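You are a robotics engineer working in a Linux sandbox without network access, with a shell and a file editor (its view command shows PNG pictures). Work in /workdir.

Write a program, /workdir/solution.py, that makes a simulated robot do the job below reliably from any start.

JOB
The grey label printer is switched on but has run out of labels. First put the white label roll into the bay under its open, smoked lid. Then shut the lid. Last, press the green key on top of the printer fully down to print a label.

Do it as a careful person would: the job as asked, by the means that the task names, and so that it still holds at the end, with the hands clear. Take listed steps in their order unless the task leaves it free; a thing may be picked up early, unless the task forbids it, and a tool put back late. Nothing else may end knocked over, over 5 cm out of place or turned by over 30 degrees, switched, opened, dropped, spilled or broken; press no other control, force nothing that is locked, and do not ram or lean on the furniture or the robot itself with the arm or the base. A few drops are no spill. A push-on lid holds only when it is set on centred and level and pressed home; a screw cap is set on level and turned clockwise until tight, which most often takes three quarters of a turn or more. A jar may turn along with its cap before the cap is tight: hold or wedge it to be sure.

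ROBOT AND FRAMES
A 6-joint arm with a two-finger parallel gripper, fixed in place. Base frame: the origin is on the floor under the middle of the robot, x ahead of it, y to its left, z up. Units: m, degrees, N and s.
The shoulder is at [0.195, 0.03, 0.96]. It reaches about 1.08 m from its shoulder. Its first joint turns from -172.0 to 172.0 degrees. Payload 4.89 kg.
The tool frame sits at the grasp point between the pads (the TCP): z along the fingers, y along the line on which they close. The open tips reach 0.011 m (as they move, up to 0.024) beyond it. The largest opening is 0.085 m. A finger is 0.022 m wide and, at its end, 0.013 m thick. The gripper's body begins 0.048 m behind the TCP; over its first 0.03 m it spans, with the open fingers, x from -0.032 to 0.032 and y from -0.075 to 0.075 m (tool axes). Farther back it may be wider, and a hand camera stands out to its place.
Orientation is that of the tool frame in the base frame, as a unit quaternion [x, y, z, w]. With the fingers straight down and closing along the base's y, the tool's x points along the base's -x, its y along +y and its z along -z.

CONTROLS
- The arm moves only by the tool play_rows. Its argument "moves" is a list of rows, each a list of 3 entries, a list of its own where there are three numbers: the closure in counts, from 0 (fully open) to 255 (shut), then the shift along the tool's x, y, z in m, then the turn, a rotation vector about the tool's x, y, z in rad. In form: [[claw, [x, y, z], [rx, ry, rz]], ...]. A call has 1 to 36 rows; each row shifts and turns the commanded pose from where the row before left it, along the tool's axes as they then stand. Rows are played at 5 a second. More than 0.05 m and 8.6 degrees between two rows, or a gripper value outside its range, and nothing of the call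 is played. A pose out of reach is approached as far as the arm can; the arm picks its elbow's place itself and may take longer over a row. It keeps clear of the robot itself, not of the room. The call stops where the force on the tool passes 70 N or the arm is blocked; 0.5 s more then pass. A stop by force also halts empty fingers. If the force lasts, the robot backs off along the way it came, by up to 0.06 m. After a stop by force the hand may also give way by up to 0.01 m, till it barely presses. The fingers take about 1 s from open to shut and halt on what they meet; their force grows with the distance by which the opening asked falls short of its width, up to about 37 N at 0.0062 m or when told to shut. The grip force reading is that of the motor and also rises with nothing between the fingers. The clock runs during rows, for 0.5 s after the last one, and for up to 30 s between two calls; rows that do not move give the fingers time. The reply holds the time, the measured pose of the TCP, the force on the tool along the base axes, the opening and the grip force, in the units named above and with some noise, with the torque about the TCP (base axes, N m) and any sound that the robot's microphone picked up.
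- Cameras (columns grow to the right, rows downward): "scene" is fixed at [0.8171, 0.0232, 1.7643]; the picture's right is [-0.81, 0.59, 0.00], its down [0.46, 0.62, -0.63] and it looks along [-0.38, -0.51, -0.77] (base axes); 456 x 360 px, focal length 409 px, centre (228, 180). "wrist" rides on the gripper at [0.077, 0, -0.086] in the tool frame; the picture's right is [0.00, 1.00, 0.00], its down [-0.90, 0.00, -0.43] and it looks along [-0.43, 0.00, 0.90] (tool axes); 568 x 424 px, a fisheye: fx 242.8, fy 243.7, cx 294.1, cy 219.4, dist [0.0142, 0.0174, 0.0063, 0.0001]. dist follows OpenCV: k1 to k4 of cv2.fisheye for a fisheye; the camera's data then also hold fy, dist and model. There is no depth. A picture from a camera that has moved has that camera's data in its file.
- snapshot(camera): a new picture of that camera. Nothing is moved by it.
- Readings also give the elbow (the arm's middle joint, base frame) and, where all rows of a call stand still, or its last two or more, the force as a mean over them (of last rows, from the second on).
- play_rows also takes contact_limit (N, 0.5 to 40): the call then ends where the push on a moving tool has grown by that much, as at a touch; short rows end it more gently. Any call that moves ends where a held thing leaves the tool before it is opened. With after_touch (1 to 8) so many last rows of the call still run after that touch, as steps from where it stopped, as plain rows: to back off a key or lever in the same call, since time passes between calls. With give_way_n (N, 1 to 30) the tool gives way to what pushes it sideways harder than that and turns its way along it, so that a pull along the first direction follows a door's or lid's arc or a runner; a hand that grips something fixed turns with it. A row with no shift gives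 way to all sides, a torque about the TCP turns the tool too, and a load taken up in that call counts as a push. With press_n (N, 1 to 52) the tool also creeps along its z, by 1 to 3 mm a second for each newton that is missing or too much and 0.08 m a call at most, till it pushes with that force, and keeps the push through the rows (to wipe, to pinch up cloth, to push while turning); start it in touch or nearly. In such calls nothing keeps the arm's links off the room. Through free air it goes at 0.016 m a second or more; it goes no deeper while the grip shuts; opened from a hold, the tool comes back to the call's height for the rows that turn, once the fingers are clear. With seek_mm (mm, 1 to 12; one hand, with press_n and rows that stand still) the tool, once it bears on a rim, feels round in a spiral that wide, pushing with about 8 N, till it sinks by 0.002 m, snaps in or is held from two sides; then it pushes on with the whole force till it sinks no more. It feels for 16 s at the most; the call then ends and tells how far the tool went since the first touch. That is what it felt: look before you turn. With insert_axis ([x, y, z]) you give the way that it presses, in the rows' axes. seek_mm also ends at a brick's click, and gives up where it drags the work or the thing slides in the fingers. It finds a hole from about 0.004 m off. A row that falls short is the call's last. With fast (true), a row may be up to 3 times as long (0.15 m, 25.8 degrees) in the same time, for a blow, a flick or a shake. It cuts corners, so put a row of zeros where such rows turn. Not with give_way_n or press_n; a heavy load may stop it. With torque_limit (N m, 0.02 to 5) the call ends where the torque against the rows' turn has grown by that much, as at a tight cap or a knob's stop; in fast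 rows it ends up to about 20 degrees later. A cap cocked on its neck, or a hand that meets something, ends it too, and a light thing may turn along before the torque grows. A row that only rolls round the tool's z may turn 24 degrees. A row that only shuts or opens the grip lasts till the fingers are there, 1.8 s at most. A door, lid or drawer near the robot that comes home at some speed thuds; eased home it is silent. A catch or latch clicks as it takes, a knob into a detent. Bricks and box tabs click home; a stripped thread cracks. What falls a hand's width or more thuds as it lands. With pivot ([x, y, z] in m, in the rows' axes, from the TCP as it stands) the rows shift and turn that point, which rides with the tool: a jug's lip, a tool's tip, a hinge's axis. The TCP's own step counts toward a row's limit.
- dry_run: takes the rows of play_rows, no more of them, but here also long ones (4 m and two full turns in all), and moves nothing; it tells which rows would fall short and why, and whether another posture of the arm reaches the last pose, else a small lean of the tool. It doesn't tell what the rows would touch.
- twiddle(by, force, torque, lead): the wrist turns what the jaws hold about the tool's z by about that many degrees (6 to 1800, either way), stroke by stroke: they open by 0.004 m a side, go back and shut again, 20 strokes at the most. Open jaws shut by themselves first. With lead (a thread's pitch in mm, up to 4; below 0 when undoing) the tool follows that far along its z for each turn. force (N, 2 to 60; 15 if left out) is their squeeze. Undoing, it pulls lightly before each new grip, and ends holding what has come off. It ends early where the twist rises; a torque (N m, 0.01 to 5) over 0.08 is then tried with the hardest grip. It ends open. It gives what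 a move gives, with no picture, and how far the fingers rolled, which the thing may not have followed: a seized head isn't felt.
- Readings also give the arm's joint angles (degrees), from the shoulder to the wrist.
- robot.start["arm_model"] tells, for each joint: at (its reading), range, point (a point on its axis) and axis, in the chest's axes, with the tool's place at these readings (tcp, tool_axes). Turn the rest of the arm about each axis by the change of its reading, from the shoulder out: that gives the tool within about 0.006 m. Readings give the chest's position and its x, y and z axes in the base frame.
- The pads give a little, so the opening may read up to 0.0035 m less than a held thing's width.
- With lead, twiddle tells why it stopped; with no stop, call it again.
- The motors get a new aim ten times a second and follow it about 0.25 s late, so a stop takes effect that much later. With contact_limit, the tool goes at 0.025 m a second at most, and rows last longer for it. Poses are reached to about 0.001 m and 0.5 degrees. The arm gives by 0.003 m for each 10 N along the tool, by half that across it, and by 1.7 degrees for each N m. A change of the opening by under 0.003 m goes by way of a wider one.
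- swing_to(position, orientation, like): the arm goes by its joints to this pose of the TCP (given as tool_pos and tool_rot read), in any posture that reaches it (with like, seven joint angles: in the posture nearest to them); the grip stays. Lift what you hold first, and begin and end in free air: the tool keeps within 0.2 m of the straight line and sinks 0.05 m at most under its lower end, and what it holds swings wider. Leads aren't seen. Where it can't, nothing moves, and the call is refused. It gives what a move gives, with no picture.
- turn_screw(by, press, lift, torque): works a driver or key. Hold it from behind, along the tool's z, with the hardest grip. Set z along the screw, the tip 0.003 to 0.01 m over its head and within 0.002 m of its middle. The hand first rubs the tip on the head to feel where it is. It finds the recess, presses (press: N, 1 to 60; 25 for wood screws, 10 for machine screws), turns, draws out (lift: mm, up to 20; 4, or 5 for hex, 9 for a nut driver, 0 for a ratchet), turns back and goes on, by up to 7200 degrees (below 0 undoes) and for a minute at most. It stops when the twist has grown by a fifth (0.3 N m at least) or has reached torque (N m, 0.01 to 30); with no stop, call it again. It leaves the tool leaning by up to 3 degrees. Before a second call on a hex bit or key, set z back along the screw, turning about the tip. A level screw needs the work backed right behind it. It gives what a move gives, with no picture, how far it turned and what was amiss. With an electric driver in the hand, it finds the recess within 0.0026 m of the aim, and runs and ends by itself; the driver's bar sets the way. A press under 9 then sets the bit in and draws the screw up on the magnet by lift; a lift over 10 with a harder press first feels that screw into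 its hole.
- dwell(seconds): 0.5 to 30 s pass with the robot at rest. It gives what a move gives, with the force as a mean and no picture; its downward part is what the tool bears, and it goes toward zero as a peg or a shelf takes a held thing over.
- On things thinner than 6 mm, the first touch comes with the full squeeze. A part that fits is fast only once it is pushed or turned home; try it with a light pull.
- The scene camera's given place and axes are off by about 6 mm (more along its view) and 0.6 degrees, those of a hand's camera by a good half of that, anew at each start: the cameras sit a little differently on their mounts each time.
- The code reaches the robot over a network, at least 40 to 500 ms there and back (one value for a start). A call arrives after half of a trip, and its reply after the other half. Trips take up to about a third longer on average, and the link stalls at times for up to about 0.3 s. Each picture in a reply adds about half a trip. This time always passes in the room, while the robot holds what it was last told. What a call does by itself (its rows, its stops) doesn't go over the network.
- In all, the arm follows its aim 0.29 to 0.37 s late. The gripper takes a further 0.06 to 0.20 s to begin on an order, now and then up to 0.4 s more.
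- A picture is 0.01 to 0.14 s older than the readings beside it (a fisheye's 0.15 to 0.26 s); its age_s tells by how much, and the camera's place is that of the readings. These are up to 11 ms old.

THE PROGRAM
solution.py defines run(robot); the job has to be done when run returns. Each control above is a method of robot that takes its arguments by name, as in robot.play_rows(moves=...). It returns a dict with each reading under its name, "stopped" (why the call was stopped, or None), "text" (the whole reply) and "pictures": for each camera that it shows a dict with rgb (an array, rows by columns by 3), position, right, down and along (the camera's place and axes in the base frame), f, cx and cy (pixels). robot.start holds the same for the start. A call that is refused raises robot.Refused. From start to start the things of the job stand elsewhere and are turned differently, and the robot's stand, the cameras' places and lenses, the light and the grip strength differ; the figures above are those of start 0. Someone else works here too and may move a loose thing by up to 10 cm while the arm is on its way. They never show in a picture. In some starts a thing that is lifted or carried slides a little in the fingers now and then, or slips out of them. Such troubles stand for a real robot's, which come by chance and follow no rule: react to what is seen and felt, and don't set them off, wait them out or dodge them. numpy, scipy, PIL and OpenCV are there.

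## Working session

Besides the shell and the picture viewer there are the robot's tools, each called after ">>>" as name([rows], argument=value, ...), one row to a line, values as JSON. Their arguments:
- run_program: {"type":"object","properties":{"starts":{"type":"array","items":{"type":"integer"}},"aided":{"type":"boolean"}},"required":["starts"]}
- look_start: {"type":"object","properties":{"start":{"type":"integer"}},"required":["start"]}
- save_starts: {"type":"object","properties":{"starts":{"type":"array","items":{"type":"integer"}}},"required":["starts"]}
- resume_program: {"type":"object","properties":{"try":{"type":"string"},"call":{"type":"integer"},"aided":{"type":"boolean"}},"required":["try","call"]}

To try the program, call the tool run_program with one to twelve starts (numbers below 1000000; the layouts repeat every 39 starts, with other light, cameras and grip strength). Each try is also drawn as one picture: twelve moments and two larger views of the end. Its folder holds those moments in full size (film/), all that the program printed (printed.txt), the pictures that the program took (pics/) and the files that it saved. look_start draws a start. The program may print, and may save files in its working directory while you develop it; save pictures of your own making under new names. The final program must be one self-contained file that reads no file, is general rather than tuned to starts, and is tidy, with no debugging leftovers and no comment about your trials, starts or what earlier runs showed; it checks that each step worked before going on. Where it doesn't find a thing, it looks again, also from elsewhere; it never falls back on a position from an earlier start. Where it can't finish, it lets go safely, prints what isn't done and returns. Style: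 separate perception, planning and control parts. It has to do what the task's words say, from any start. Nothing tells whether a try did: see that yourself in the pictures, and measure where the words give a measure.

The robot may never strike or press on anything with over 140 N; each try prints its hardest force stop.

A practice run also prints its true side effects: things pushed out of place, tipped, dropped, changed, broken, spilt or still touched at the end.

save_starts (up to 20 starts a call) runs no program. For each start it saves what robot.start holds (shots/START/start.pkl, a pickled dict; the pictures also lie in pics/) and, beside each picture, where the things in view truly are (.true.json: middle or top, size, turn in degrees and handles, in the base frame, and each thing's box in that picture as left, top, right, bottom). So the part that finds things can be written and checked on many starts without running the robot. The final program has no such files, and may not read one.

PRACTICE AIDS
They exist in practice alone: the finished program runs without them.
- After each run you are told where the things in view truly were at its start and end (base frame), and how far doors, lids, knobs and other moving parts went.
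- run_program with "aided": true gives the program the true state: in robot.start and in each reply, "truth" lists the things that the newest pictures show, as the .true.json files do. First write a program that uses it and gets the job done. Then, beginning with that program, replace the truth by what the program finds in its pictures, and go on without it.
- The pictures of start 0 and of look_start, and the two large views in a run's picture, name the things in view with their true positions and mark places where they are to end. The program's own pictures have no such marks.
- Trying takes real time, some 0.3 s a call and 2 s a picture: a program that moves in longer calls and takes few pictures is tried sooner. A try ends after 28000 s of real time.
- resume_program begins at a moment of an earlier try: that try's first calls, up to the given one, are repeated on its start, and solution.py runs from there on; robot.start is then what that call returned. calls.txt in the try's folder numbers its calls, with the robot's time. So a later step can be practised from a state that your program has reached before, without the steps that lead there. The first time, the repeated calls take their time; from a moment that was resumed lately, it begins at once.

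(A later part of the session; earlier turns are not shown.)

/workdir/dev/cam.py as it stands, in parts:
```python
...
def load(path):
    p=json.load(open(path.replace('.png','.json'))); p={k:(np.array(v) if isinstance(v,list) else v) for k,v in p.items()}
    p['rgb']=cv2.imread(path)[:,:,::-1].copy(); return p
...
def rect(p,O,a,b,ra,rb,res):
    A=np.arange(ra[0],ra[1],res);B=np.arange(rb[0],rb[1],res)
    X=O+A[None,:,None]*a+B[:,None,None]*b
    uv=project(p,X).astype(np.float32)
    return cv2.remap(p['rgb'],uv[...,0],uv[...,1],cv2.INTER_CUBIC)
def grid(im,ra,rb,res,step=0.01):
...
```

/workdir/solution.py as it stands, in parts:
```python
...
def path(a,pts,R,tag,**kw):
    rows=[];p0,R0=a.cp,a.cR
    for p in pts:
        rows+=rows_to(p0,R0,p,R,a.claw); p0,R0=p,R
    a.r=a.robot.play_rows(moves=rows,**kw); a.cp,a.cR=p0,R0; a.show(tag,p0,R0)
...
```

View /workdir/dev/t.png

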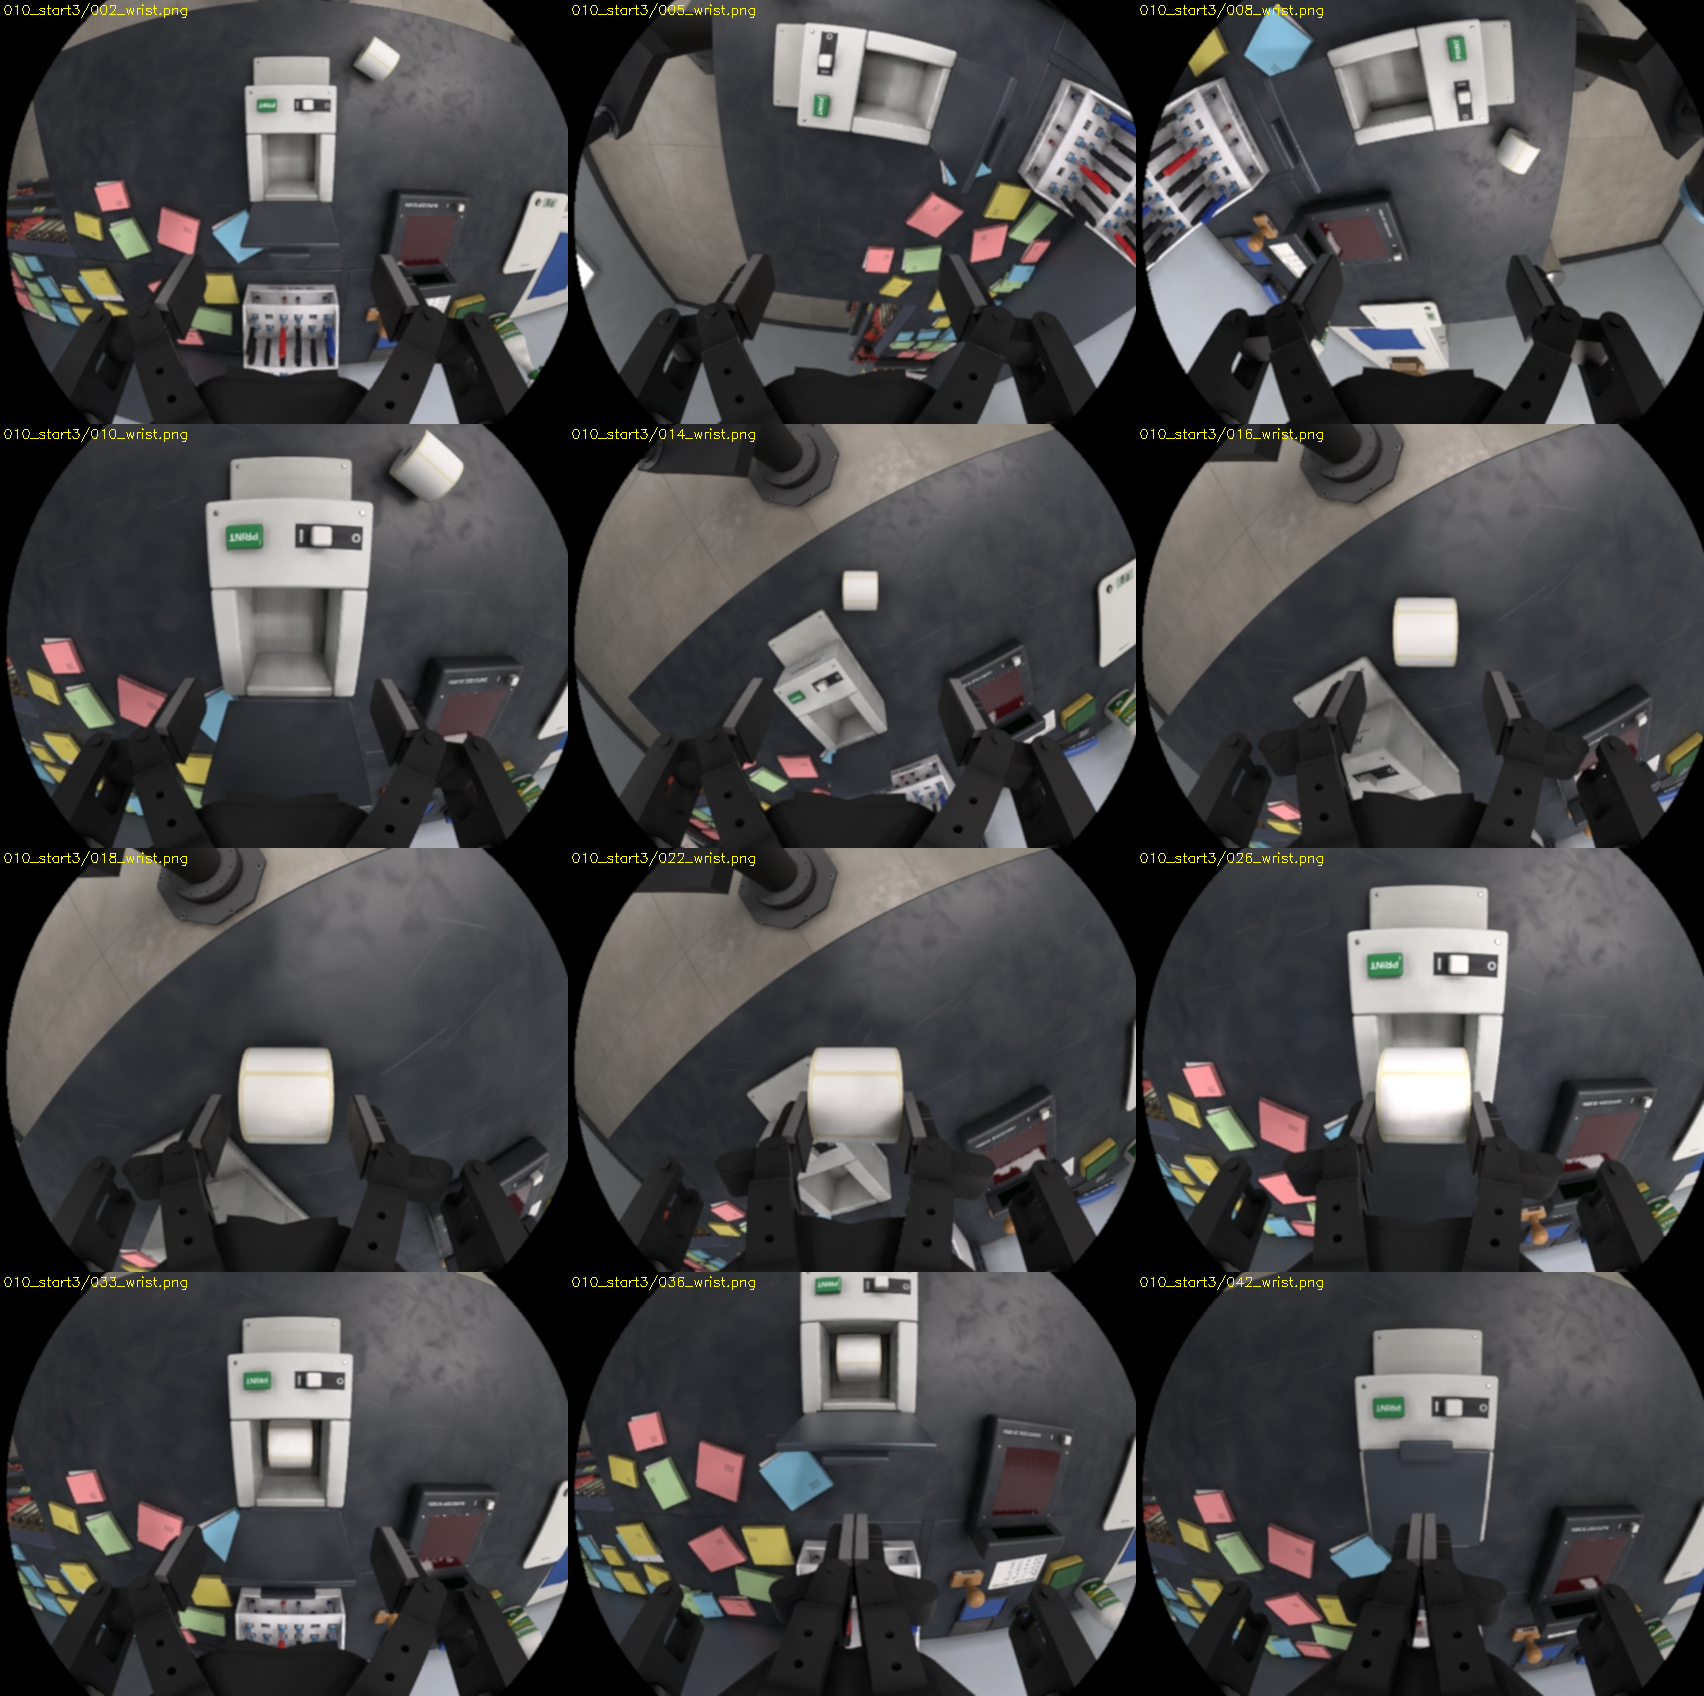

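```bash
cd /workdir; cat > dev/data.py <<'E'
import pickle, json, numpy as np, glob
ex=np.array([-1,-1,0])/2**.5; ey=np.array([1,-1,0])/2**.5
def log(s):
    return {e[0]:e for e in pickle.load(open(f'/workdir/runs/010_start{s}/log.pkl','rb'))}
def shot(i):
    st=pickle.load(open(f'/workdir/shots/{i}/start.pkl','rb')); T={}
    for c in ('scene','wrist'):
        for t in json.load(open(f'/workdir/shots/{i}/pics/000_{c}.true.json'))['things']: T.setdefault(t['name'],t)
    C=np.array(T['print key']['handles'][0])-0.028*ex+0.025*ey; C[2]=0.92
    return st,T,C
E
python - <<'E'
import sys; sys.path.insert(0,'dev')
from data import *; from cam import *
L=log(3); st,T,C=shot(3)
ims=[]
for tag in ('cal3','cal0','cal2'):
    p=L[tag][4]; p={k:(np.array(v) if isinstance(v,list) else v) for k,v in p.items()}
    im=rect(p,C+[0,0,0.078],ex,ey,(-0.07,0.07),(-0.12,0.11),0.00025); ims.append(grid(im,(-0.07,0.07),(-0.12,0.11),0.00025))
cv2.imwrite('dev/t.png',np.hstack(ims)[:,:,::-1])
for i in range(39):
    st,T,C=shot(i); r=np.array(T['label roll']['centre'])
    print(i,st['chest position'],np.round(C[:2],3),'r_printer %.3f r_roll %.3f'%(np.hypot(C[0]-.06,C[1]),np.hypot(r[0]-.06,r[1])),r[:2],np.round(st['tool_pos'],2),np.round(st['pictures']['scene']['position'],2))
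E
```

```text
0 [-0.0, -0.0, 0.9599] [ 0.484 -0.555] r_printer 0.699 r_roll 0.789 [ 0.772 -0.34 ] [ 0.28 -0.38  1.26] [0.82 0.02 1.76]
1 [-0.0001, 0.0, 0.9598] [ 0.484 -0.555] r_printer 0.699 r_roll 0.737 [ 0.71  -0.348] [ 0.39 -0.27  1.27] [ 0.09 -0.42  1.77]
2 [0.0001, -0.0, 0.9601] [ 0.413 -0.484] r_printer 0.599 r_roll 0.473 [ 0.442 -0.279] [ 0.3  -0.37  1.24] [ 0.25 -0.87  1.66]
3 [0.0, 0.0001, 0.9599] [ 0.449 -0.52 ] r_printer 0.650 r_roll 0.544 [ 0.464 -0.365] [ 0.45 -0.05  1.3 ] [0.87 0.11 1.66]
4 [-0.0, 0.0001, 0.9601] [ 0.413 -0.484] r_printer 0.599 r_roll 0.622 [ 0.639 -0.227] [ 0.41 -0.29  1.26] [ 0.93 -0.56  1.73]
5 [0.0, -0.0001, 0.96] [ 0.413 -0.555] r_printer 0.658 r_roll 0.517 [ 0.51  -0.254] [ 0.02 -0.48  1.21] [0.85 0.02 1.57]
6 [-0.0002, 0.0, 0.9598] [ 0.519 -0.52 ] r_printer 0.694 r_roll 0.740 [ 0.685 -0.397] [ 0.45 -0.33  1.25] [ 1.01 -0.08  1.62]
7 [0.0, -0.0, 0.9601] [ 0.413 -0.484] r_printer 0.599 r_roll 0.448 [ 0.319 -0.366] [ 0.24 -0.41  1.24] [ 0.66 -0.15  1.74]
8 [-0.0001, -0.0001, 0.9601] [ 0.413 -0.555] r_printer 0.658 r_roll 0.747 [ 0.736 -0.319] [ 0.5  -0.18  1.23] [ 0.09 -0.62  1.78]
9 [-0.0001, -0.0, 0.9602] [ 0.484 -0.484] r_printer 0.644 r_roll 0.667 [ 0.675 -0.257] [ 0.11 -0.5   1.21] [0.61 0.25 1.57]
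10 [0.0002, -0.0001, 0.96] [ 0.413 -0.555] r_printer 0.658 r_roll 0.635 [ 0.612 -0.313] [ 0.33 -0.2   1.32] [ 1.09 -0.55  1.56]
11 [-0.0001, 0.0, 0.96] [ 0.484 -0.484] r_printer 0.644 r_roll 0.568 [ 0.549 -0.289] [ 0.42 -0.12  1.31] [ 0.14 -0.75  1.68]
12 [-0.0001, -0.0, 0.9599] [ 0.449 -0.449] r_printer 0.594 r_roll 0.551 [ 0.6   -0.109] [ 0.46 -0.08  1.24] [ 0.13 -0.67  1.7 ]
13 [-0.0001, 0.0001, 0.96] [ 0.413 -0.484] r_printer 0.599 r_roll 0.469 [ 0.484 -0.201] [ 0.33 -0.21  1.3 ] [-0.25 -1.03  1.67]
14 [-0.0001, -0.0001, 0.96] [ 0.413 -0.484] r_printer 0.599 r_roll 0.632 [ 0.56  -0.386] [ 0.47 -0.07  1.24] [0.77 0.2  1.61]
15 [-0.0001, -0.0, 0.9601] [ 0.413 -0.484] r_printer 0.599 r_roll 0.490 [ 0.532 -0.13 ] [ 0.33 -0.29  1.26] [ 0.79 -0.65  1.77]
16 [-0.0001, -0.0001, 0.96] [ 0.413 -0.484] r_printer 0.599 r_roll 0.652 [ 0.668 -0.236] [ 0.1  -0.52  1.29] [0.39 0.31 1.56]
17 [0.0002, 0.0, 0.96] [ 0.449 -0.59 ] r_printer 0.707 r_roll 0.716 [ 0.587 -0.485] [ 0.5  -0.14  1.25] [ 0.95 -0.55  1.76]
18 [-0.0002, 0.0001, 0.96] [ 0.449 -0.449] r_printer 0.594 r_roll 0.589 [ 0.632 -0.14 ] [ 0.33 -0.34  1.32] [0.46 0.38 1.57]
19 [-0.0001, 0.0, 0.96] [ 0.413 -0.555] r_printer 0.658 r_roll 0.811 [ 0.604 -0.602] [ 0.38 -0.07  1.31] [0.98 0.07 1.56]
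20 [-0.0002, -0.0001, 0.9599] [ 0.484 -0.484] r_printer 0.644 r_roll 0.515 [ 0.54  -0.187] [ 0.38 -0.07  1.31] [ 0.67 -0.85  1.67]
21 [-0.0002, 0.0002, 0.9601] [ 0.449 -0.449] r_printer 0.594 r_roll 0.480 [ 0.511 -0.163] [ 0.39 -0.    1.32] [ 0.11 -0.8   1.62]
22 [0.0, 0.0001, 0.9601] [ 0.449 -0.449] r_printer 0.594 r_roll 0.590 [ 0.64  -0.108] [ 0.29 -0.38  1.32] [0.66 0.16 1.78]
23 [0.0001, 0.0001, 0.9601] [ 0.413 -0.555] r_printer 0.658 r_roll 0.688 [ 0.604 -0.421] [ 0.09 -0.47  1.21] [ 0.88 -0.14  1.6 ]
24 [-0.0001, 0.0001, 0.9599] [ 0.519 -0.52 ] r_printer 0.694 r_roll 0.639 [ 0.646 -0.254] [ 0.44 -0.04  1.25] [ 0.98 -0.11  1.76]
25 [-0.0001, -0.0001, 0.9599] [ 0.378 -0.52 ] r_printer 0.610 r_roll 0.757 [ 0.583 -0.547] [ 0.2  -0.33  1.3 ] [ 0.03 -0.69  1.73]
26 [-0.0, -0.0001, 0.9601] [ 0.413 -0.484] r_printer 0.599 r_roll 0.611 [ 0.646 -0.173] [ 0.46 -0.13  1.25] [ 0.14 -0.77  1.67]
27 [-0.0, 0.0001, 0.9601] [ 0.413 -0.484] r_printer 0.599 r_roll 0.595 [ 0.513 -0.385] [ 0.38 -0.07  1.34] [-0.2  -1.06  1.71]
28 [-0.0001, 0.0003, 0.9598] [ 0.413 -0.484] r_printer 0.599 r_roll 0.582 [ 0.507 -0.373] [ 0.45 -0.15  1.26] [-0.25 -0.99  1.71]
29 [0.0001, 0.0, 0.9599] [ 0.484 -0.555] r_printer 0.699 r_roll 0.856 [ 0.672 -0.599] [ 0.47 -0.02  1.23] [ 0.15 -0.64  1.8 ]
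30 [0.0001, -0.0002, 0.9601] [ 0.484 -0.555] r_printer 0.699 r_roll 0.679 [ 0.597 -0.416] [ 0.19 -0.46  1.29] [0.47 0.47 1.67]
31 [0.0001, -0.0, 0.9599] [ 0.484 -0.555] r_printer 0.699 r_roll 0.631 [ 0.654 -0.214] [ 0.46 -0.11  1.27] [ 1.07 -0.55  1.71]
32 [0.0001, 0.0001, 0.9601] [ 0.449 -0.52 ] r_printer 0.650 r_roll 0.570 [ 0.611 -0.144] [ 0.39 -0.04  1.33] [ 0.99 -0.51  1.76]
33 [-0.0, 0.0001, 0.9598] [ 0.378 -0.52 ] r_printer 0.610 r_roll 0.664 [ 0.687 -0.218] [ 0.18 -0.4   1.21] [0.88 0.24 1.55]
34 [0.0001, -0.0001, 0.96] [ 0.378 -0.52 ] r_printer 0.610 r_roll 0.519 [ 0.404 -0.388] [ 0.45 -0.15  1.25] [ 0.17 -0.76  1.74]
35 [-0.0001, 0.0, 0.9601] [ 0.413 -0.555] r_printer 0.658 r_roll 0.511 [ 0.471 -0.304] [ 0.45 -0.11  1.27] [ 0.49 -1.    1.62]
36 [-0.0001, 0.0001, 0.9601] [ 0.413 -0.555] r_printer 0.658 r_roll 0.634 [ 0.528 -0.428] [-0.01 -0.47  1.21] [0.57 0.04 1.65]
37 [0.0002, 0.0001, 0.9598] [ 0.413 -0.555] r_printer 0.658 r_roll 0.630 [ 0.66  -0.193] [ 0.2  -0.34  1.29] [ 0.22 -0.77  1.78]
38 [0.0002, -0.0001, 0.9599] [ 0.484 -0.555] r_printer 0.699 r_roll 0.851 [ 0.685 -0.578] [ 0.01 -0.47  1.21] [ 0.63 -0.13  1.81]
```

View /workdir/dev/t.png

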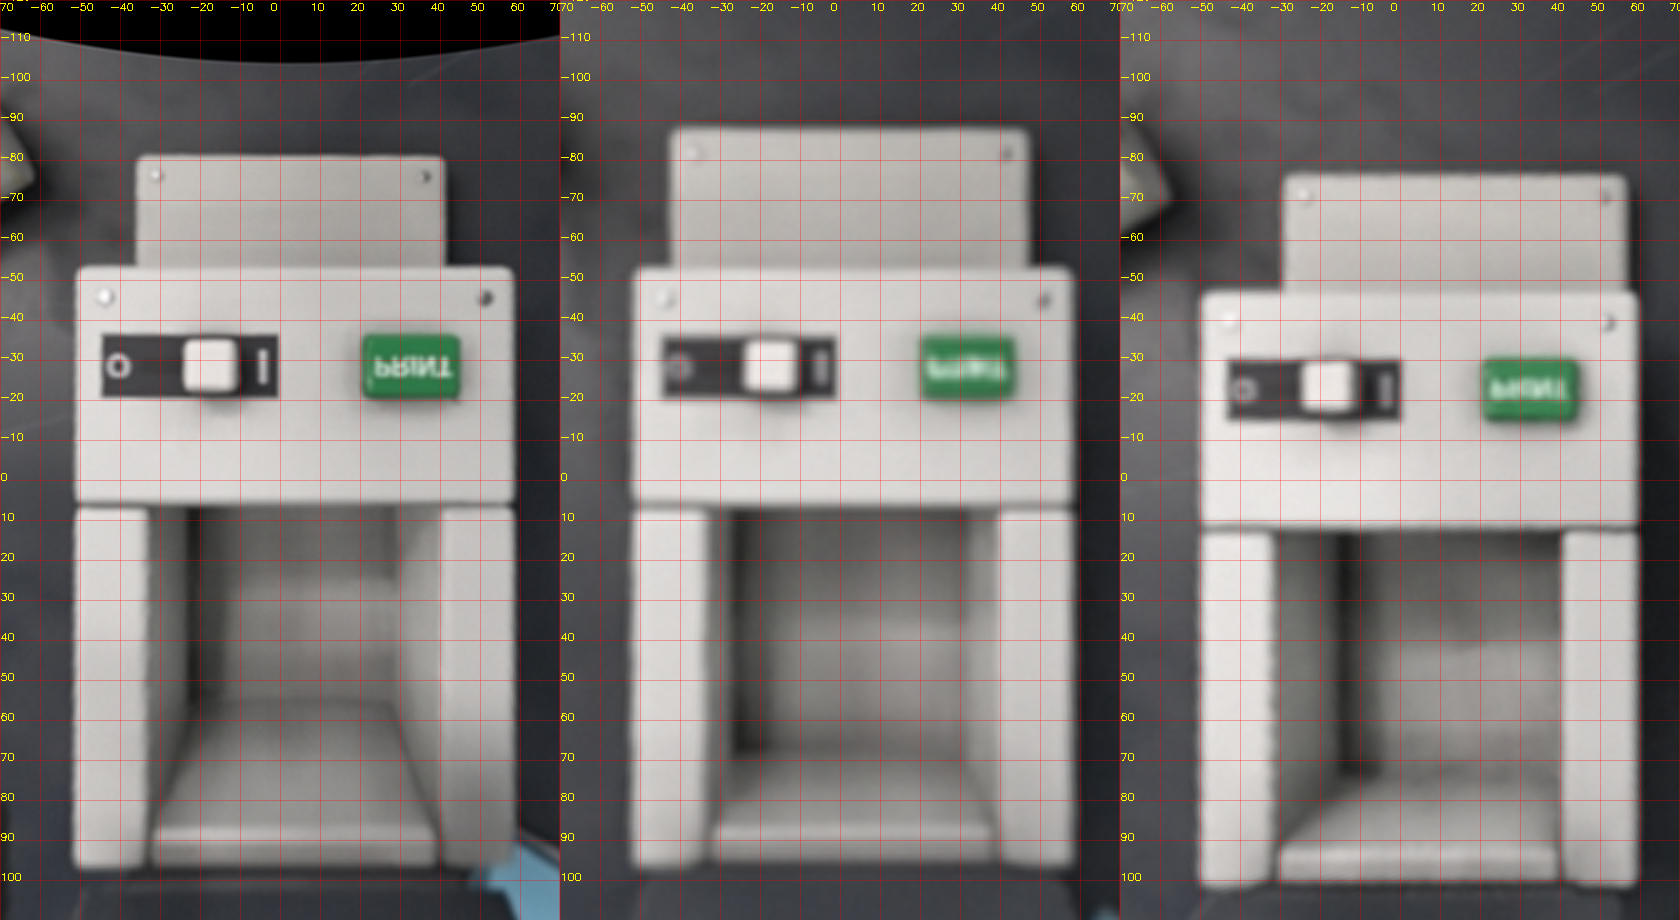

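```bash
mkdir -p /workdir/src; cd /workdir; cat > src/a_geometry.py <<'E'
"""Load a label printer: put the roll into the bay, shut the lid, press the print key.

The file has five parts: geometry, perception, planning, control and the job itself.
Lengths are in metres and angles in radians; tables of dimensions are given in millimetres.
"""
import itertools
from dataclasses import dataclass

import cv2
import numpy as np
from scipy.ndimage import map_coordinates
from scipy.spatial.transform import Rotation

# ======================================================================================
# Geometry
# ======================================================================================

MM = 1e-3
DEG = np.pi / 180
X, Y, Z = np.eye(3)

COUNTER_HEIGHT = 0.92          # nominal; the printer's foot gives the measured one

ROLL_RADIUS = 25.5 * MM
ROLL_WIDTH = 43 * MM


def unit(vectors):
    return vectors / np.maximum(np.linalg.norm(vectors, axis=-1, keepdims=True), 1e-12)


def wrap(angle):
    return (angle + np.pi) % (2 * np.pi) - np.pi


def bearing(vector):
    return np.arctan2(vector[1], vector[0])


def turn(axis, angle):
    return Rotation.from_rotvec(np.asarray(axis) * angle).as_matrix()


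class Pose:
    """A frame: its origin and its axes (the columns of a matrix)."""

    def __init__(self, position, axes=np.eye(3)):
        self.position = np.array(position, float)
        self.axes = np.array(axes, float)

    def __matmul__(self, other):
        return Pose(self.place(other.position), self.axes @ other.axes)

    def inverse(self):
        return Pose(-self.position @ self.axes, self.axes.T)

    def place(self, points):
        """Points given in this frame, in the frame around it."""
        return np.asarray(points) @ self.axes.T + self.position

    def local(self, points):
        return (np.asarray(points) - self.position) @ self.axes

    def shifted(self, shift):
        return Pose(self.position + shift, self.axes)

    def nudged(self, step):
        """Moved by a step (shift and rotation vector) along its own axes."""
        return self @ Pose(step[:3], cv2.Rodrigues(np.array(step[3:6], float))[0])

    def step_to(self, other):
        relative = self.inverse() @ other
        return np.r_[relative.position, Rotation.from_matrix(relative.axes).as_rotvec()]

    def distance(self, other):
        return np.linalg.norm(other.position - self.position)

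    def angle(self, other):
        return np.linalg.norm(self.step_to(other)[3:])


class Solid:
    """Boxes that are aligned with one frame; each is (x0, x1, y0, y1, z0, z1) in millimetres."""

    def __init__(self, frame, boxes):
        self.frame = frame
        bounds = np.array(boxes, float).reshape(-1, 3, 2) * MM
        self.low, self.high = bounds.min(2), bounds.max(2)

    def hides(self, eye, points, beyond=1.0):
        """Whether the line from the eye to each point (or so many times as far) meets a box."""
        origin = self.frame.local(eye)
        rays = (self.frame.local(points) - origin)[:, None] + 1e-12
        first, second = (self.low - origin) / rays, (self.high - origin) / rays
        enter, leave = np.minimum(first, second).max(2), np.maximum(first, second).min(2)
        return ((enter < leave) & (leave > 0) & (enter < beyond)).any(1)

    def distance(self, points):
        local = self.frame.local(points)[:, None]
        outside = np.maximum(np.maximum(self.low - local, local - self.high), 0)
        return np.linalg.norm(outside, axis=2).min(1)

    def skin(self, spacing=12 * MM):
        """Points spread over the faces of the boxes."""
        points = []
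        for low, high in zip(self.low, self.high):
            ticks = [np.linspace(a, b, int((b - a) / spacing) + 2) for a, b in zip(low, high)]
            grid = np.stack(np.meshgrid(*ticks), -1).reshape(-1, 3)
            points.append(grid[((grid == low) | (grid == high)).any(1)])
        return self.frame.place(np.vstack(points))


def finger_reach(gap):
    """How far the finger tips stand out beyond the TCP at this opening."""
    return np.interp(gap, [0, 43 * MM, 62 * MM, 85 * MM], [24 * MM, 22 * MM, 19 * MM, 11 * MM])


def hand_solid(tool, gap, with_camera=True):
    inner, tip = gap / 2 / MM, finger_reach(gap) / MM
    boxes = [(-32, 32, -42, 42, -80, -48), (-42, 42, -42, 42, -240, -80),
             (-58, -30, -18, 18, -125, -85)]
    for side in (-1, 1):
        boxes += [(-11, 11, side * inner, side * (inner + 14), -25, tip),
                  (-19, 19, side * max(inner - 8, 0), side * min(inner + 48, 75), -95, -22)]
    return Solid(tool, boxes + [(42, 100, -16, 16, -120, -78)] * with_camera)


class Printer:
    """The printer's frame: origin under its middle, y from the keys to the lid's hinge, z up."""

    TOP = 78 * MM
    BAY = np.array([0, 50, 12]) * MM           # middle of the bay's floor
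    BAY_HALF_SIZE = np.array([35, 39]) * MM
    KEY = np.array([28, -25, 83]) * MM         # middle of the key's top
    KEY_TRAVEL = 2 * MM
    HINGE = np.array([0, 100, 82]) * MM
    LID_OPEN = 95 * DEG

    def __init__(self, frame, lid_angle=LID_OPEN):
        self.frame = frame
        self.lid_angle = lid_angle

    @property
    def heading(self):
        return bearing(self.frame.axes[:, 1])

    def lid_frame(self, angle):
        """Origin on the hinge, -y along the lid, z out of its outer face."""
        return self.frame @ Pose(self.HINGE, turn(X, -angle))

    def body(self):
        return Solid(self.frame, [(-55, 55, -100, 100, 0, 6), (-55, 55, -50, 100, 0, 78),
                                  (-27, -12, -32, -18, 78, 90), (16, 40, -33, -17, 78, 83)])

    def lid(self):
        return Solid(self.lid_frame(self.lid_angle),
                     [(-52, 52, -92, 0, -4, 4), (-18, 18, -102, -86, 0, 11)])

    def solids(self):
        return [self.body(), self.lid()]

    def bay_holds(self, point):
        local = self.frame.local(point) - self.BAY
        return np.all(np.abs(local[:2]) < self.BAY_HALF_SIZE) and local[2] < self.TOP - self.BAY[2]


E
cat > src/b_perception.py <<'E'
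# ======================================================================================
# Perception
# ======================================================================================

class View:
    """A picture with its camera. `hand` is the gripper as it stood, where it rides the camera."""

    FISHEYE_LIMIT = 63 * DEG

    def __init__(self, picture, hand=None, mount=np.zeros(6)):
        self.picture, self.hand = picture, hand
        axes = np.column_stack([picture['right'], picture['down'], picture['along']])
        self.given = Pose(picture['position'], axes)
        self.camera = self.given.nudged(mount)
        self.rgb = np.asarray(picture['rgb'], np.float32)
        self.white = cv2.GaussianBlur(self.rgb.min(2), (0, 0), 0.6)

    @property
    def eye(self):
        return self.camera.position

    def project(self, points, camera=None):
        local = (camera or self.camera).local(points)
        lens = self.picture
        if 'dist' in lens:
            radius = np.maximum(np.hypot(local[..., 0], local[..., 1]), 1e-9)
            theta = np.arctan2(radius, local[..., 2])
            scale = theta * np.polyval([*lens['dist'][::-1], 1], theta ** 2) / radius
        else:
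            scale = 1 / np.maximum(local[..., 2], 1e-6)
        focal = [lens['f'], lens.get('fy', lens['f'])]
        return local[..., :2] * scale[..., None] * focal + [lens['cx'], lens['cy']]

    def sees(self, points, solids=()):
        pixels = self.project(points)
        seen = np.all((pixels > 3) & (pixels < np.array(self.white.shape[::-1]) - 4), axis=1)
        seen &= unit(self.camera.local(points))[:, 2] > np.cos(self.FISHEYE_LIMIT)
        for solid in [*solids, *filter(None, [self.hand])]:
            seen &= ~solid.hides(self.eye, points)
        return seen

    def sample(self, pixels, image=None):
        image = self.white if image is None else image
        return map_coordinates(image, [pixels[..., 1], pixels[..., 0]], order=1, mode='nearest')


@dataclass
class Outline:
    """Points on a thing's edges, in its own frame, with the edges' direction and darker side."""
    points: np.ndarray
    along: np.ndarray
    darker: np.ndarray

    def __getitem__(self, keep):
        return Outline(self.points[keep], self.along[keep], self.darker[keep])

    @staticmethod
    def join(parts):
        return Outline(*(np.vstack(column) for column in zip(*parts)))


def straight_edge(start, end, darker, spacing=3 * MM):
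    start, end = np.array(start) * MM, np.array(end) * MM
    points = np.linspace(start, end, int(np.linalg.norm(end - start) / spacing) + 2)
    return points, np.tile(unit(end - start), (len(points), 1)), np.tile(darker, (len(points), 1))


# An edge of the printer: its ends, its darker side, and the side it must be seen from.
PRINTER_EDGES = [
    ((55, -46, 77), (55, 6, 77), X, -X), ((-55, -46, 77), (-55, 6, 77), -X, X),        # body
    ((55, 15, 77), (55, 94, 77), X, -X), ((-55, 15, 77), (-55, 94, 77), -X, X),
    ((55, -95, 5), (55, -54, 5), X, -X), ((-55, -95, 5), (-55, -54, 5), -X, X),        # tray
    ((-50, -100, 5), (50, -100, 5), -Y, Y),
    ((-45, -32.5, 78), (-30, -32.5, 78), Y, Z), ((-45, -17.5, 78), (-30, -17.5, 78), -Y, Z),
    ((-47, -30, 78), (-47, -20, 78), X, Z), ((-4.5, -30, 78), (-4.5, -20, 78), -X, Z),  # switch
    ((20, -32.5, 81), (36, -32.5, 81), Y, Z), ((20, -17.5, 81), (36, -17.5, 81), -Y, Z),  # key
    ((16.5, -29, 81), (16.5, -21, 81), X, Z), ((39.5, -29, 81), (39.5, -21, 81), -X, Z),
    ((-30, 11, 78), (30, 11, 78), Y, -Y),                                             # bay
]


def printer_outline(frame, view, solids):
    eye = frame.local(view.eye)
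    parts = [straight_edge(start, end, darker) for start, end, darker, side in PRINTER_EDGES
             if unit(eye - np.array(start) * MM) @ side > 0.03]
    if not parts:
        return Outline(*np.zeros((3, 0, 3)))
    outline = Outline.join(parts)
    lifted = frame.place(outline.points + 3 * MM * unit(eye - outline.points) + 2 * MM * Z)
    own = Solid(frame, [(-55, 55, -50, 100, 0, 78), (-27, -12, -32, -18, 78, 90)])
    return outline[view.sees(lifted, [own, *solids])]


def roll_outline(frame, view, solids):
    """The silhouette of the roll, whose axis is its frame's x, where nothing pale lies behind."""
    eye = frame.local(view.eye)
    angles = np.linspace(0, 2 * np.pi, 56, endpoint=False)
    radial = np.column_stack([0 * angles, np.cos(angles), np.sin(angles)])
    side_shows = radial @ eye > ROLL_RADIUS
    parts = []
    for sign in (-1, 1):
        rim = radial[side_shows != (sign * eye[0] > ROLL_WIDTH / 2)]
        points = rim * ROLL_RADIUS + sign * X * ROLL_WIDTH / 2
        parts.append((points, np.cross(X, rim), unit(points)))
        spread = np.arccos(min(ROLL_RADIUS / max(np.hypot(*eye[1:]), 1e-6), 1))
        grazing = turn(X, np.arctan2(eye[2], eye[1]) + sign * spread) @ Y
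        ends = [(grazing * ROLL_RADIUS + end * X * ROLL_WIDTH * 0.44) / MM for end in (-1, 1)]
        parts.append(straight_edge(*ends, grazing))
    outline = Outline.join(parts)
    beside = frame.place(outline.points + 2 * MM * outline.darker)
    clear = view.sees(beside, solids)
    for solid in solids[:1]:
        clear &= ~solid.hides(view.eye, beside, beyond=np.inf)
    return outline[clear]


def find_steps(view, frame, outline, reach):
    """Across each outline point, the strongest step from pale to dark within `reach` pixels.

    Returns where the steps are, their directions, and their contrast (0 to 1)."""
    points = frame.place(outline.points)
    pixels = view.project(points)
    along = unit(view.project(frame.place(outline.points + MM * outline.along)) - pixels)
    darker = view.project(frame.place(outline.points + MM * outline.darker)) - pixels
    across = along[:, ::-1] * [1, -1]
    across *= np.where((across * darker).sum(1) < 0, -1, 1)[:, None]
    offsets = np.arange(-reach - 2, reach + 2.1, 0.5)
    lines = pixels[:, None] + offsets[:, None] * across[:, None]
    profile = sum(view.sample(lines + k * along[:, None]) for k in (-1, 0, 1)) / 3
    drop = profile[:, :-4] - profile[:, 4:]
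    offsets = offsets[2:-2]
    best = 1 + (drop * np.exp(-0.5 * (offsets / (1.5 * reach)) ** 2))[:, 1:-1].argmax(1)
    rows = np.arange(len(best))
    before, peak, after = (drop[rows, best + k] for k in (-1, 0, 1))
    vertex = np.clip(0.5 * (before - after) / np.minimum(before - 2 * peak + after, -1e-3), -1, 1)
    contrast = np.clip(peak / (profile[rows, best] + 15), 0, 1)
    return pixels + (offsets[best] + 0.5 * vertex)[:, None] * across, across, contrast


@dataclass
class Fit:
    frame: Pose
    mount: np.ndarray      # further correction of the camera's place on the hand
    support: float         # share of the visible outline that lies on an edge of the picture
    count: int             # number of visible outline points


def fit_outline(outline_of, frame, views, slack, solids=(), mount_slack=np.zeros(6),
                reaches=(8, 5, 3, 2, 2)):
    """Move a thing's frame, within `slack`, till its outline lies on the pictures' edges.

    With `mount_slack`, the camera's place on the hand is fitted along with it."""
    spread = np.r_[slack, mount_slack, 0.4]        # the last unknown is the edges' bloom in pixels
    free = np.flatnonzero(spread)
    state = np.zeros(13)

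    def misses(state, matches):
        moved = frame.nudged(state[:6])
        return np.concatenate([
            ((view.project(moved.place(points), view.camera.nudged(state[6:12])) - found)
             * across).sum(1) + state[12] for view, points, found, across, _ in matches])

    for reach in reaches:
        moved, matches = frame.nudged(state[:6]), []
        for view in views:
            view = view.remounted(state[6:12])
            outline = outline_of(moved, view, solids)
            matches.append((view.remounted(-state[6:12]), outline.points,
                            *find_steps(view, moved, outline, reach)))
        contrast = np.concatenate([match[4] for match in matches])
        if len(contrast) < 12:
            return Fit(moved, state[6:12], 0.0, len(contrast))
        for _ in range(3):
            miss = misses(state, matches)
            slopes = np.column_stack([
                misses(state + 1e-3 * spread * (np.arange(13) == i), matches) - miss
                for i in free]) / 1e-3
            weight = np.clip(contrast / 0.25, 0, 1) ** 2 / (1 + (miss / (0.3 * reach)) ** 2)
            normal = slopes.T @ (weight[:, None] * slopes) + np.eye(len(free))
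            pull = slopes.T @ (weight * miss) + state[free] / spread[free]
            state[free] -= np.linalg.solve(normal, pull) * spread[free]
    on_edge = (np.abs(misses(state, matches)) < 1.0) & (contrast > 0.12)
    return Fit(frame.nudged(state[:6]), state[6:12], on_edge.mean(), len(on_edge))
E
python - <<'E'
import re
s=open('/workdir/src/b_perception.py').read()
s=s.replace('''    @property
    def eye(self):''','''    def remounted(self, step):
        """The same picture, with the camera's place corrected by a step along its axes."""
        view = copy.copy(self)
        view.camera = self.camera.nudged(step)
        return view

    @property
    def eye(self):''')
s=s.replace('''        self.given = Pose(picture['position'], axes)
        self.camera = self.given.nudged(mount)
''','''        self.camera = Pose(picture['position'], axes).nudged(mount)
''')
s=s.replace('''            view = view.remounted(state[6:12])
            outline = outline_of(moved, view, solids)
            matches.append((view.remounted(-state[6:12]), outline.points,
                            *find_steps(view, moved, outline, reach)))
''','''            corrected = view.remounted(state[6:12])
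            outline = outline_of(moved, corrected, solids)
            matches.append((view, outline.points, *find_steps(corrected, moved, outline, reach)))
''')
open('/workdir/src/b_perception.py','w').write(s)
s=open('/workdir/src/a_geometry.py').read()
s=s.replace('import itertools\n','import copy\nimport itertools\n')
open('/workdir/src/a_geometry.py','w').write(s)
E
cat > dev/build.sh <<'E'
cd /workdir; cat src/[a-z]_*.py > dev/sol.py
E
sh dev/build.sh
cat > dev/t1.py <<'E'
import sys,time; sys.path.insert(0,'/workdir/dev')
from data import *; from sol import *; import sol
np.set_printoptions(precision=2,suppress=True,linewidth=200)
def tool(e): return Pose(e[2],Rotation.from_quat(e[3]).as_matrix())
def view(e,gap=0.085,mount=np.zeros(6)): return View(e[4],hand_solid(tool(e),gap,False),mount)
MS=np.array([4*MM,4*MM,6*MM,.5*DEG,.5*DEG,.5*DEG])
def cal(s,tags=('cal0','cal1','cal2','cal3'),zs=3*MM):
    L=log(s); st,T,C=shot(s); F=Pose(C,turn(Z,-135*DEG))
    V=[view(L[t]) for t in tags]
    f=fit_outline(printer_outline,F.nudged([.002,-.003,0,0,0,.02]),V,[.02,.02,zs,0,0,.2],[Printer(F).lid()],MS,reaches=(10,6,4,3,2,2))
    return L,F,V,f
if __name__=='__main__':
  R={}
  for s in (0,3,7,19,20,29,34,35):
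    t=time.time(); L,F,V,f=cal(s); d=F.step_to(f.frame)
    print(s,'err',d[:3]*1000,'yaw %.2f'%np.degrees(d[5]),'mount',f.mount[:3]*1000,np.degrees(f.mount[3:]),'sup %.2f'%f.support,f.count,'%.1fs'%(time.time()-t))
    for k,e in enumerate(PRINTER_EDGES):
        for vi,v in enumerate(V):
            v=v.remounted(f.mount); E=sol.PRINTER_EDGES; sol.PRINTER_EDGES=[e]; o=printer_outline(f.frame,v,[Printer(F).lid()]); sol.PRINTER_EDGES=E
            if len(o.points)<2: continue
            found,ac,c=find_steps(v,f.frame,o,3); px=v.project(f.frame.place(o.points)); sc=((v.project(f.frame.place(o.points+MM*o.darker))-px)*ac).sum(1)
            R.setdefault((k,vi),[]).append((np.median(((found-px)*ac).sum(1)/sc),np.median(c)))
  for k,e in enumerate(PRINTER_EDGES):
    print(e[0],e[1],e[2],' | '.join('%5.2f±%.2f c%.2f'%(np.mean(R[k,v],0)[0],np.std(R[k,v],0)[0],np.mean(R[k,v],0)[1]) if (k,v) in R else ' '*16 for v in range(4)))
E
python dev/t1.py
```

```text
0 err [ 0.03 -1.76 -1.29] yaw 0.22 mount [4.38 2.2  0.04] [-0.02  0.2   0.15] sup 0.85 743 0.4s
3 err [ 0.31 -0.92 -0.65] yaw -0.06 mount [3.48 1.14 3.6 ] [-0.13 -0.12 -0.01] sup 0.85 800 0.4s
7 err [-0.09 -1.8  -1.87] yaw -0.00 mount [-0.97  0.57  7.41] [-0.18  0.42  0.13] sup 0.83 870 0.3s
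19 err [ 0.17 -2.42 -2.05] yaw -0.19 mount [ 1.78 -3.13 -3.68] [-0.76  0.06  0.25] sup 0.85 769 0.4s
20 err [ 0.8  -1.01 -1.25] yaw 0.30 mount [-2.5  -0.19  3.6 ] [-0.28  0.28 -0.2 ] sup 0.88 812 0.4s
29 err [ 1.02 -1.55 -1.72] yaw 0.04 mount [-1.39 -1.    0.2 ] [0.01 0.36 0.69] sup 0.79 747 0.4s
34 err [ 0.26 -2.2  -0.55] yaw 0.17 mount [-2.36 -2.24  6.06] [-0.11 -0.06  0.12] sup 0.85 790 0.4s
35 err [0.61 0.22 0.04] yaw -0.15 mount [-3.81 -1.58  2.19] [-0.36 -0.01  0.04] sup 0.84 745 0.4s
(55, -46, 77) (55, 6, 77) [1. 0. 0.] -0.23±0.18 c0.56 | -0.34±0.15 c0.56 | -0.23±0.09 c0.58 | -0.46±0.12 c0.56
(-55, -46, 77) (-55, 6, 77) [-1. -0. -0.] -0.28±0.22 c0.42 | -0.39±0.06 c0.47 | -0.52±0.17 c0.38 | -0.50±0.15 c0.41
(55, 15, 77) (55, 94, 77) [1. 0. 0.] -0.12±0.21 c0.58 | -0.40±0.17 c0.55 | -0.24±0.09 c0.59 | -0.33±0.08 c0.52
(-55, 15, 77) (-55, 94, 77) [-1. -0. -0.] -0.14±0.20 c0.44 | -0.11±0.12 c0.49 | -0.37±0.15 c0.45 | -0.29±0.09 c0.48
(55, -95, 5) (55, -54, 5) [1. 0. 0.]  0.26±0.16 c0.52 |  1.58±0.22 c0.52 | -0.93±0.00 c0.50 |  0.69±0.21 c0.56
(-55, -95, 5) (-55, -54, 5) [-1. -0. -0.]  0.17±0.23 c0.39 | -0.13±0.00 c0.47 |  1.18±0.15 c0.39 |  0.61±0.27 c0.39
(-50, -100, 5) (50, -100, 5) [-0. -1. -0.] -0.69±0.21 c0.47 | -0.06±0.26 c0.51 | -0.05±0.13 c0.44 |  0.16±0.16 c0.49
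(-45, -32.5, 78) (-30, -32.5, 78) [0. 1. 0.]  0.85±0.36 c0.46 |  0.83±0.21 c0.48 |  0.97±0.23 c0.46 |  0.19±0.36 c0.48
(-45, -17.5, 78) (-30, -17.5, 78) [-0. -1. -0.] -1.11±0.30 c0.47 | -1.28±0.28 c0.48 | -1.40±0.24 c0.46 | -0.93±0.49 c0.46
(-47, -30, 78) (-47, -20, 78) [1. 0. 0.] -0.77±0.24 c0.38 | -0.57±0.13 c0.44 | -0.82±0.23 c0.39 | -0.89±0.19 c0.45
(-4.5, -30, 78) (-4.5, -20, 78) [-1. -0. -0.] -0.51±0.15 c0.41 | -0.60±0.09 c0.47 | -0.39±0.15 c0.48 | -0.41±0.13 c0.52
(20, -32.5, 81) (36, -32.5, 81) [0. 1. 0.]  1.05±0.33 c0.44 |  1.02±0.31 c0.45 |  0.83±0.24 c0.41 |  0.43±0.80 c0.38
(20, -17.5, 81) (36, -17.5, 81) [-0. -1. -0.] -1.85±0.33 c0.44 | -2.01±0.20 c0.43 | -2.32±0.43 c0.44 | -1.68±0.65 c0.38
(16.5, -29, 81) (16.5, -21, 81) [1. 0. 0.] -0.47±0.35 c0.31 | -0.90±0.15 c0.37 | -0.62±0.14 c0.35 | -0.48±0.08 c0.41
(39.5, -29, 81) (39.5, -21, 81) [-1. -0. -0.] -0.63±0.16 c0.43 | -0.81±0.08 c0.44 | -0.92±0.14 c0.44 | -0.59±0.13 c0.48
(-30, 11, 78) (30, 11, 78) [0. 1. 0.] -0.86±0.34 c0.36 | -0.57±0.12 c0.44 | -0.42±0.16 c0.42 | -1.50±0.53 c0.33
```

```bash
cd /workdir; cat > dev/t2.py <<'E'
# joint fit of edge offsets (darker dir, z) + mounts, printer at its true place
from t1 import *
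from scipy.optimize import least_squares
S=(0,3,7,19,20,29,34,35); obs=[]; m0=[]
for si,s in enumerate(S):
    L,F,V,f=cal(s); m0.append(f.mount)
    V+= [view(L[t],g) for t,g in (('roll_hi',.085),) if t in L]
    for k,e in enumerate(PRINTER_EDGES):
        for vi,v in enumerate(V):
            vv=v.remounted(f.mount); E=sol.PRINTER_EDGES; sol.PRINTER_EDGES=[e]; o=printer_outline(f.frame,vv,[Printer(F).lid()]); sol.PRINTER_EDGES=E
            if len(o.points)<2: continue
            found,ac,c=find_steps(vv,f.frame,o,4); kp=c>0.2
            if kp.sum()>1: obs.append((si,k,v,F,o[kp],found[kp],ac[kp]))
K=len(PRINTER_EDGES); N=len(S)
def res(x):
    d=x[:K]*MM; z=x[K:2*K]*MM; m=x[2*K:2*K+6*N].reshape(N,6)*MS; b=x[2*K+6*N:2*K+7*N]; xy=x[2*K+7*N:].reshape(N,2)*0.3*MM
    r=[((v.project(F.place(o.points+d[k]*o.darker+z[k]*Z+np.r_[xy[si],0]),v.camera.nudged(m[si]))-fo)*ac).sum(1)+b[si]*.2 for si,k,v,F,o,fo,ac in obs]
    return np.r_[np.concatenate(r),x[:K]*.1,x[K:2*K]*.3,x[2*K:]*.5]
x0=np.r_[np.zeros(2*K),(np.array(m0)/MS).ravel(),np.zeros(3*N)]
o=least_squares(res,x0,loss='soft_l1',f_scale=.3,max_nfev=12,x_scale=1.0,diff_step=None)
x=o.x; print('rms',np.median(np.abs(o.fun)))
for k,e in enumerate(PRINTER_EDGES): print(np.array(e[0])+x[k]*e[2]+x[K+k]*Z, e[2],'d %.2f z %.2f'%(x[k],x[K+k]))
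print(x[2*K:2*K+6*N].reshape(N,6)*MS*[1e3,1e3,1e3,57.3,57.3,57.3]); print(x[2*K+6*N:2*K+7*N]*.2, x[2*K+7*N:]*.3)
E
cd dev; time python t2.py
```

```text
rms 0.11343496049155112
[ 55.28 -46.    75.33] [1. 0. 0.] d 0.28 z -1.67
[-54.59 -46.    75.23] [-1. -0. -0.] d -0.41 z -1.77
[55.34 15.   75.26] [1. 0. 0.] d 0.34 z -1.74
[-54.79  15.    74.95] [-1. -0. -0.] d -0.21 z -2.05
[ 55.01 -95.     8.93] [1. 0. 0.] d 0.01 z 3.93
[-54.41 -95.     8.16] [-1. -0. -0.] d -0.59 z 3.16
[ -50.   -100.09    8.92] [-0. -1. -0.] d 0.09 z 3.92
[-45.   -33.16  77.18] [0. 1. 0.] d -0.66 z -0.82
[-45.   -17.62  77.4 ] [-0. -1. -0.] d 0.12 z -0.60
[-47.56 -30.    77.31] [1. 0. 0.] d -0.56 z -0.69
[ -3.72 -30.    77.54] [-1. -0. -0.] d -0.78 z -0.46
[ 20.   -33.26  78.63] [0. 1. 0.] d -0.76 z -2.37
[ 20.   -16.94  79.45] [-0. -1. -0.] d -0.56 z -1.55
[ 16.37 -29.    78.62] [1. 0. 0.] d -0.13 z -2.38
[ 40.64 -29.    79.85] [-1. -0. -0.] d -1.14 z -1.15
[-30.     9.01  75.3 ] [0. 1. 0.] d -1.99 z -2.70
[[ 5.18  2.87 -0.26  0.07 -0.02  0.28]
 [ 3.67  3.03  3.8   0.25 -0.11 -0.04]
 [-1.04  0.41  6.63 -0.3   0.43  0.12]
 [ 1.7  -1.05 -4.68 -0.52  0.13  0.15]
 [-2.2   1.16  3.29 -0.07  0.09  0.01]
 [-1.53  0.57 -0.28  0.22  0.38  0.73]
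 [-2.4  -0.95  6.36  0.18 -0.15  0.26]
 [-4.31 -0.56  3.1  -0.06  0.1  -0.  ]]
[ 0.02  0.06 -0.07 -0.12  0.14  0.08 -0.08 -0.01] [-0.41 -0.46 -0.11  0.31 -0.42  0.   -0.18 -0.88  0.51  0.43  0.7   0.02  0.05 -0.9   0.41  1.43]
real	1m58.783s
user	2m0.552s
sys	0m0.767s
```

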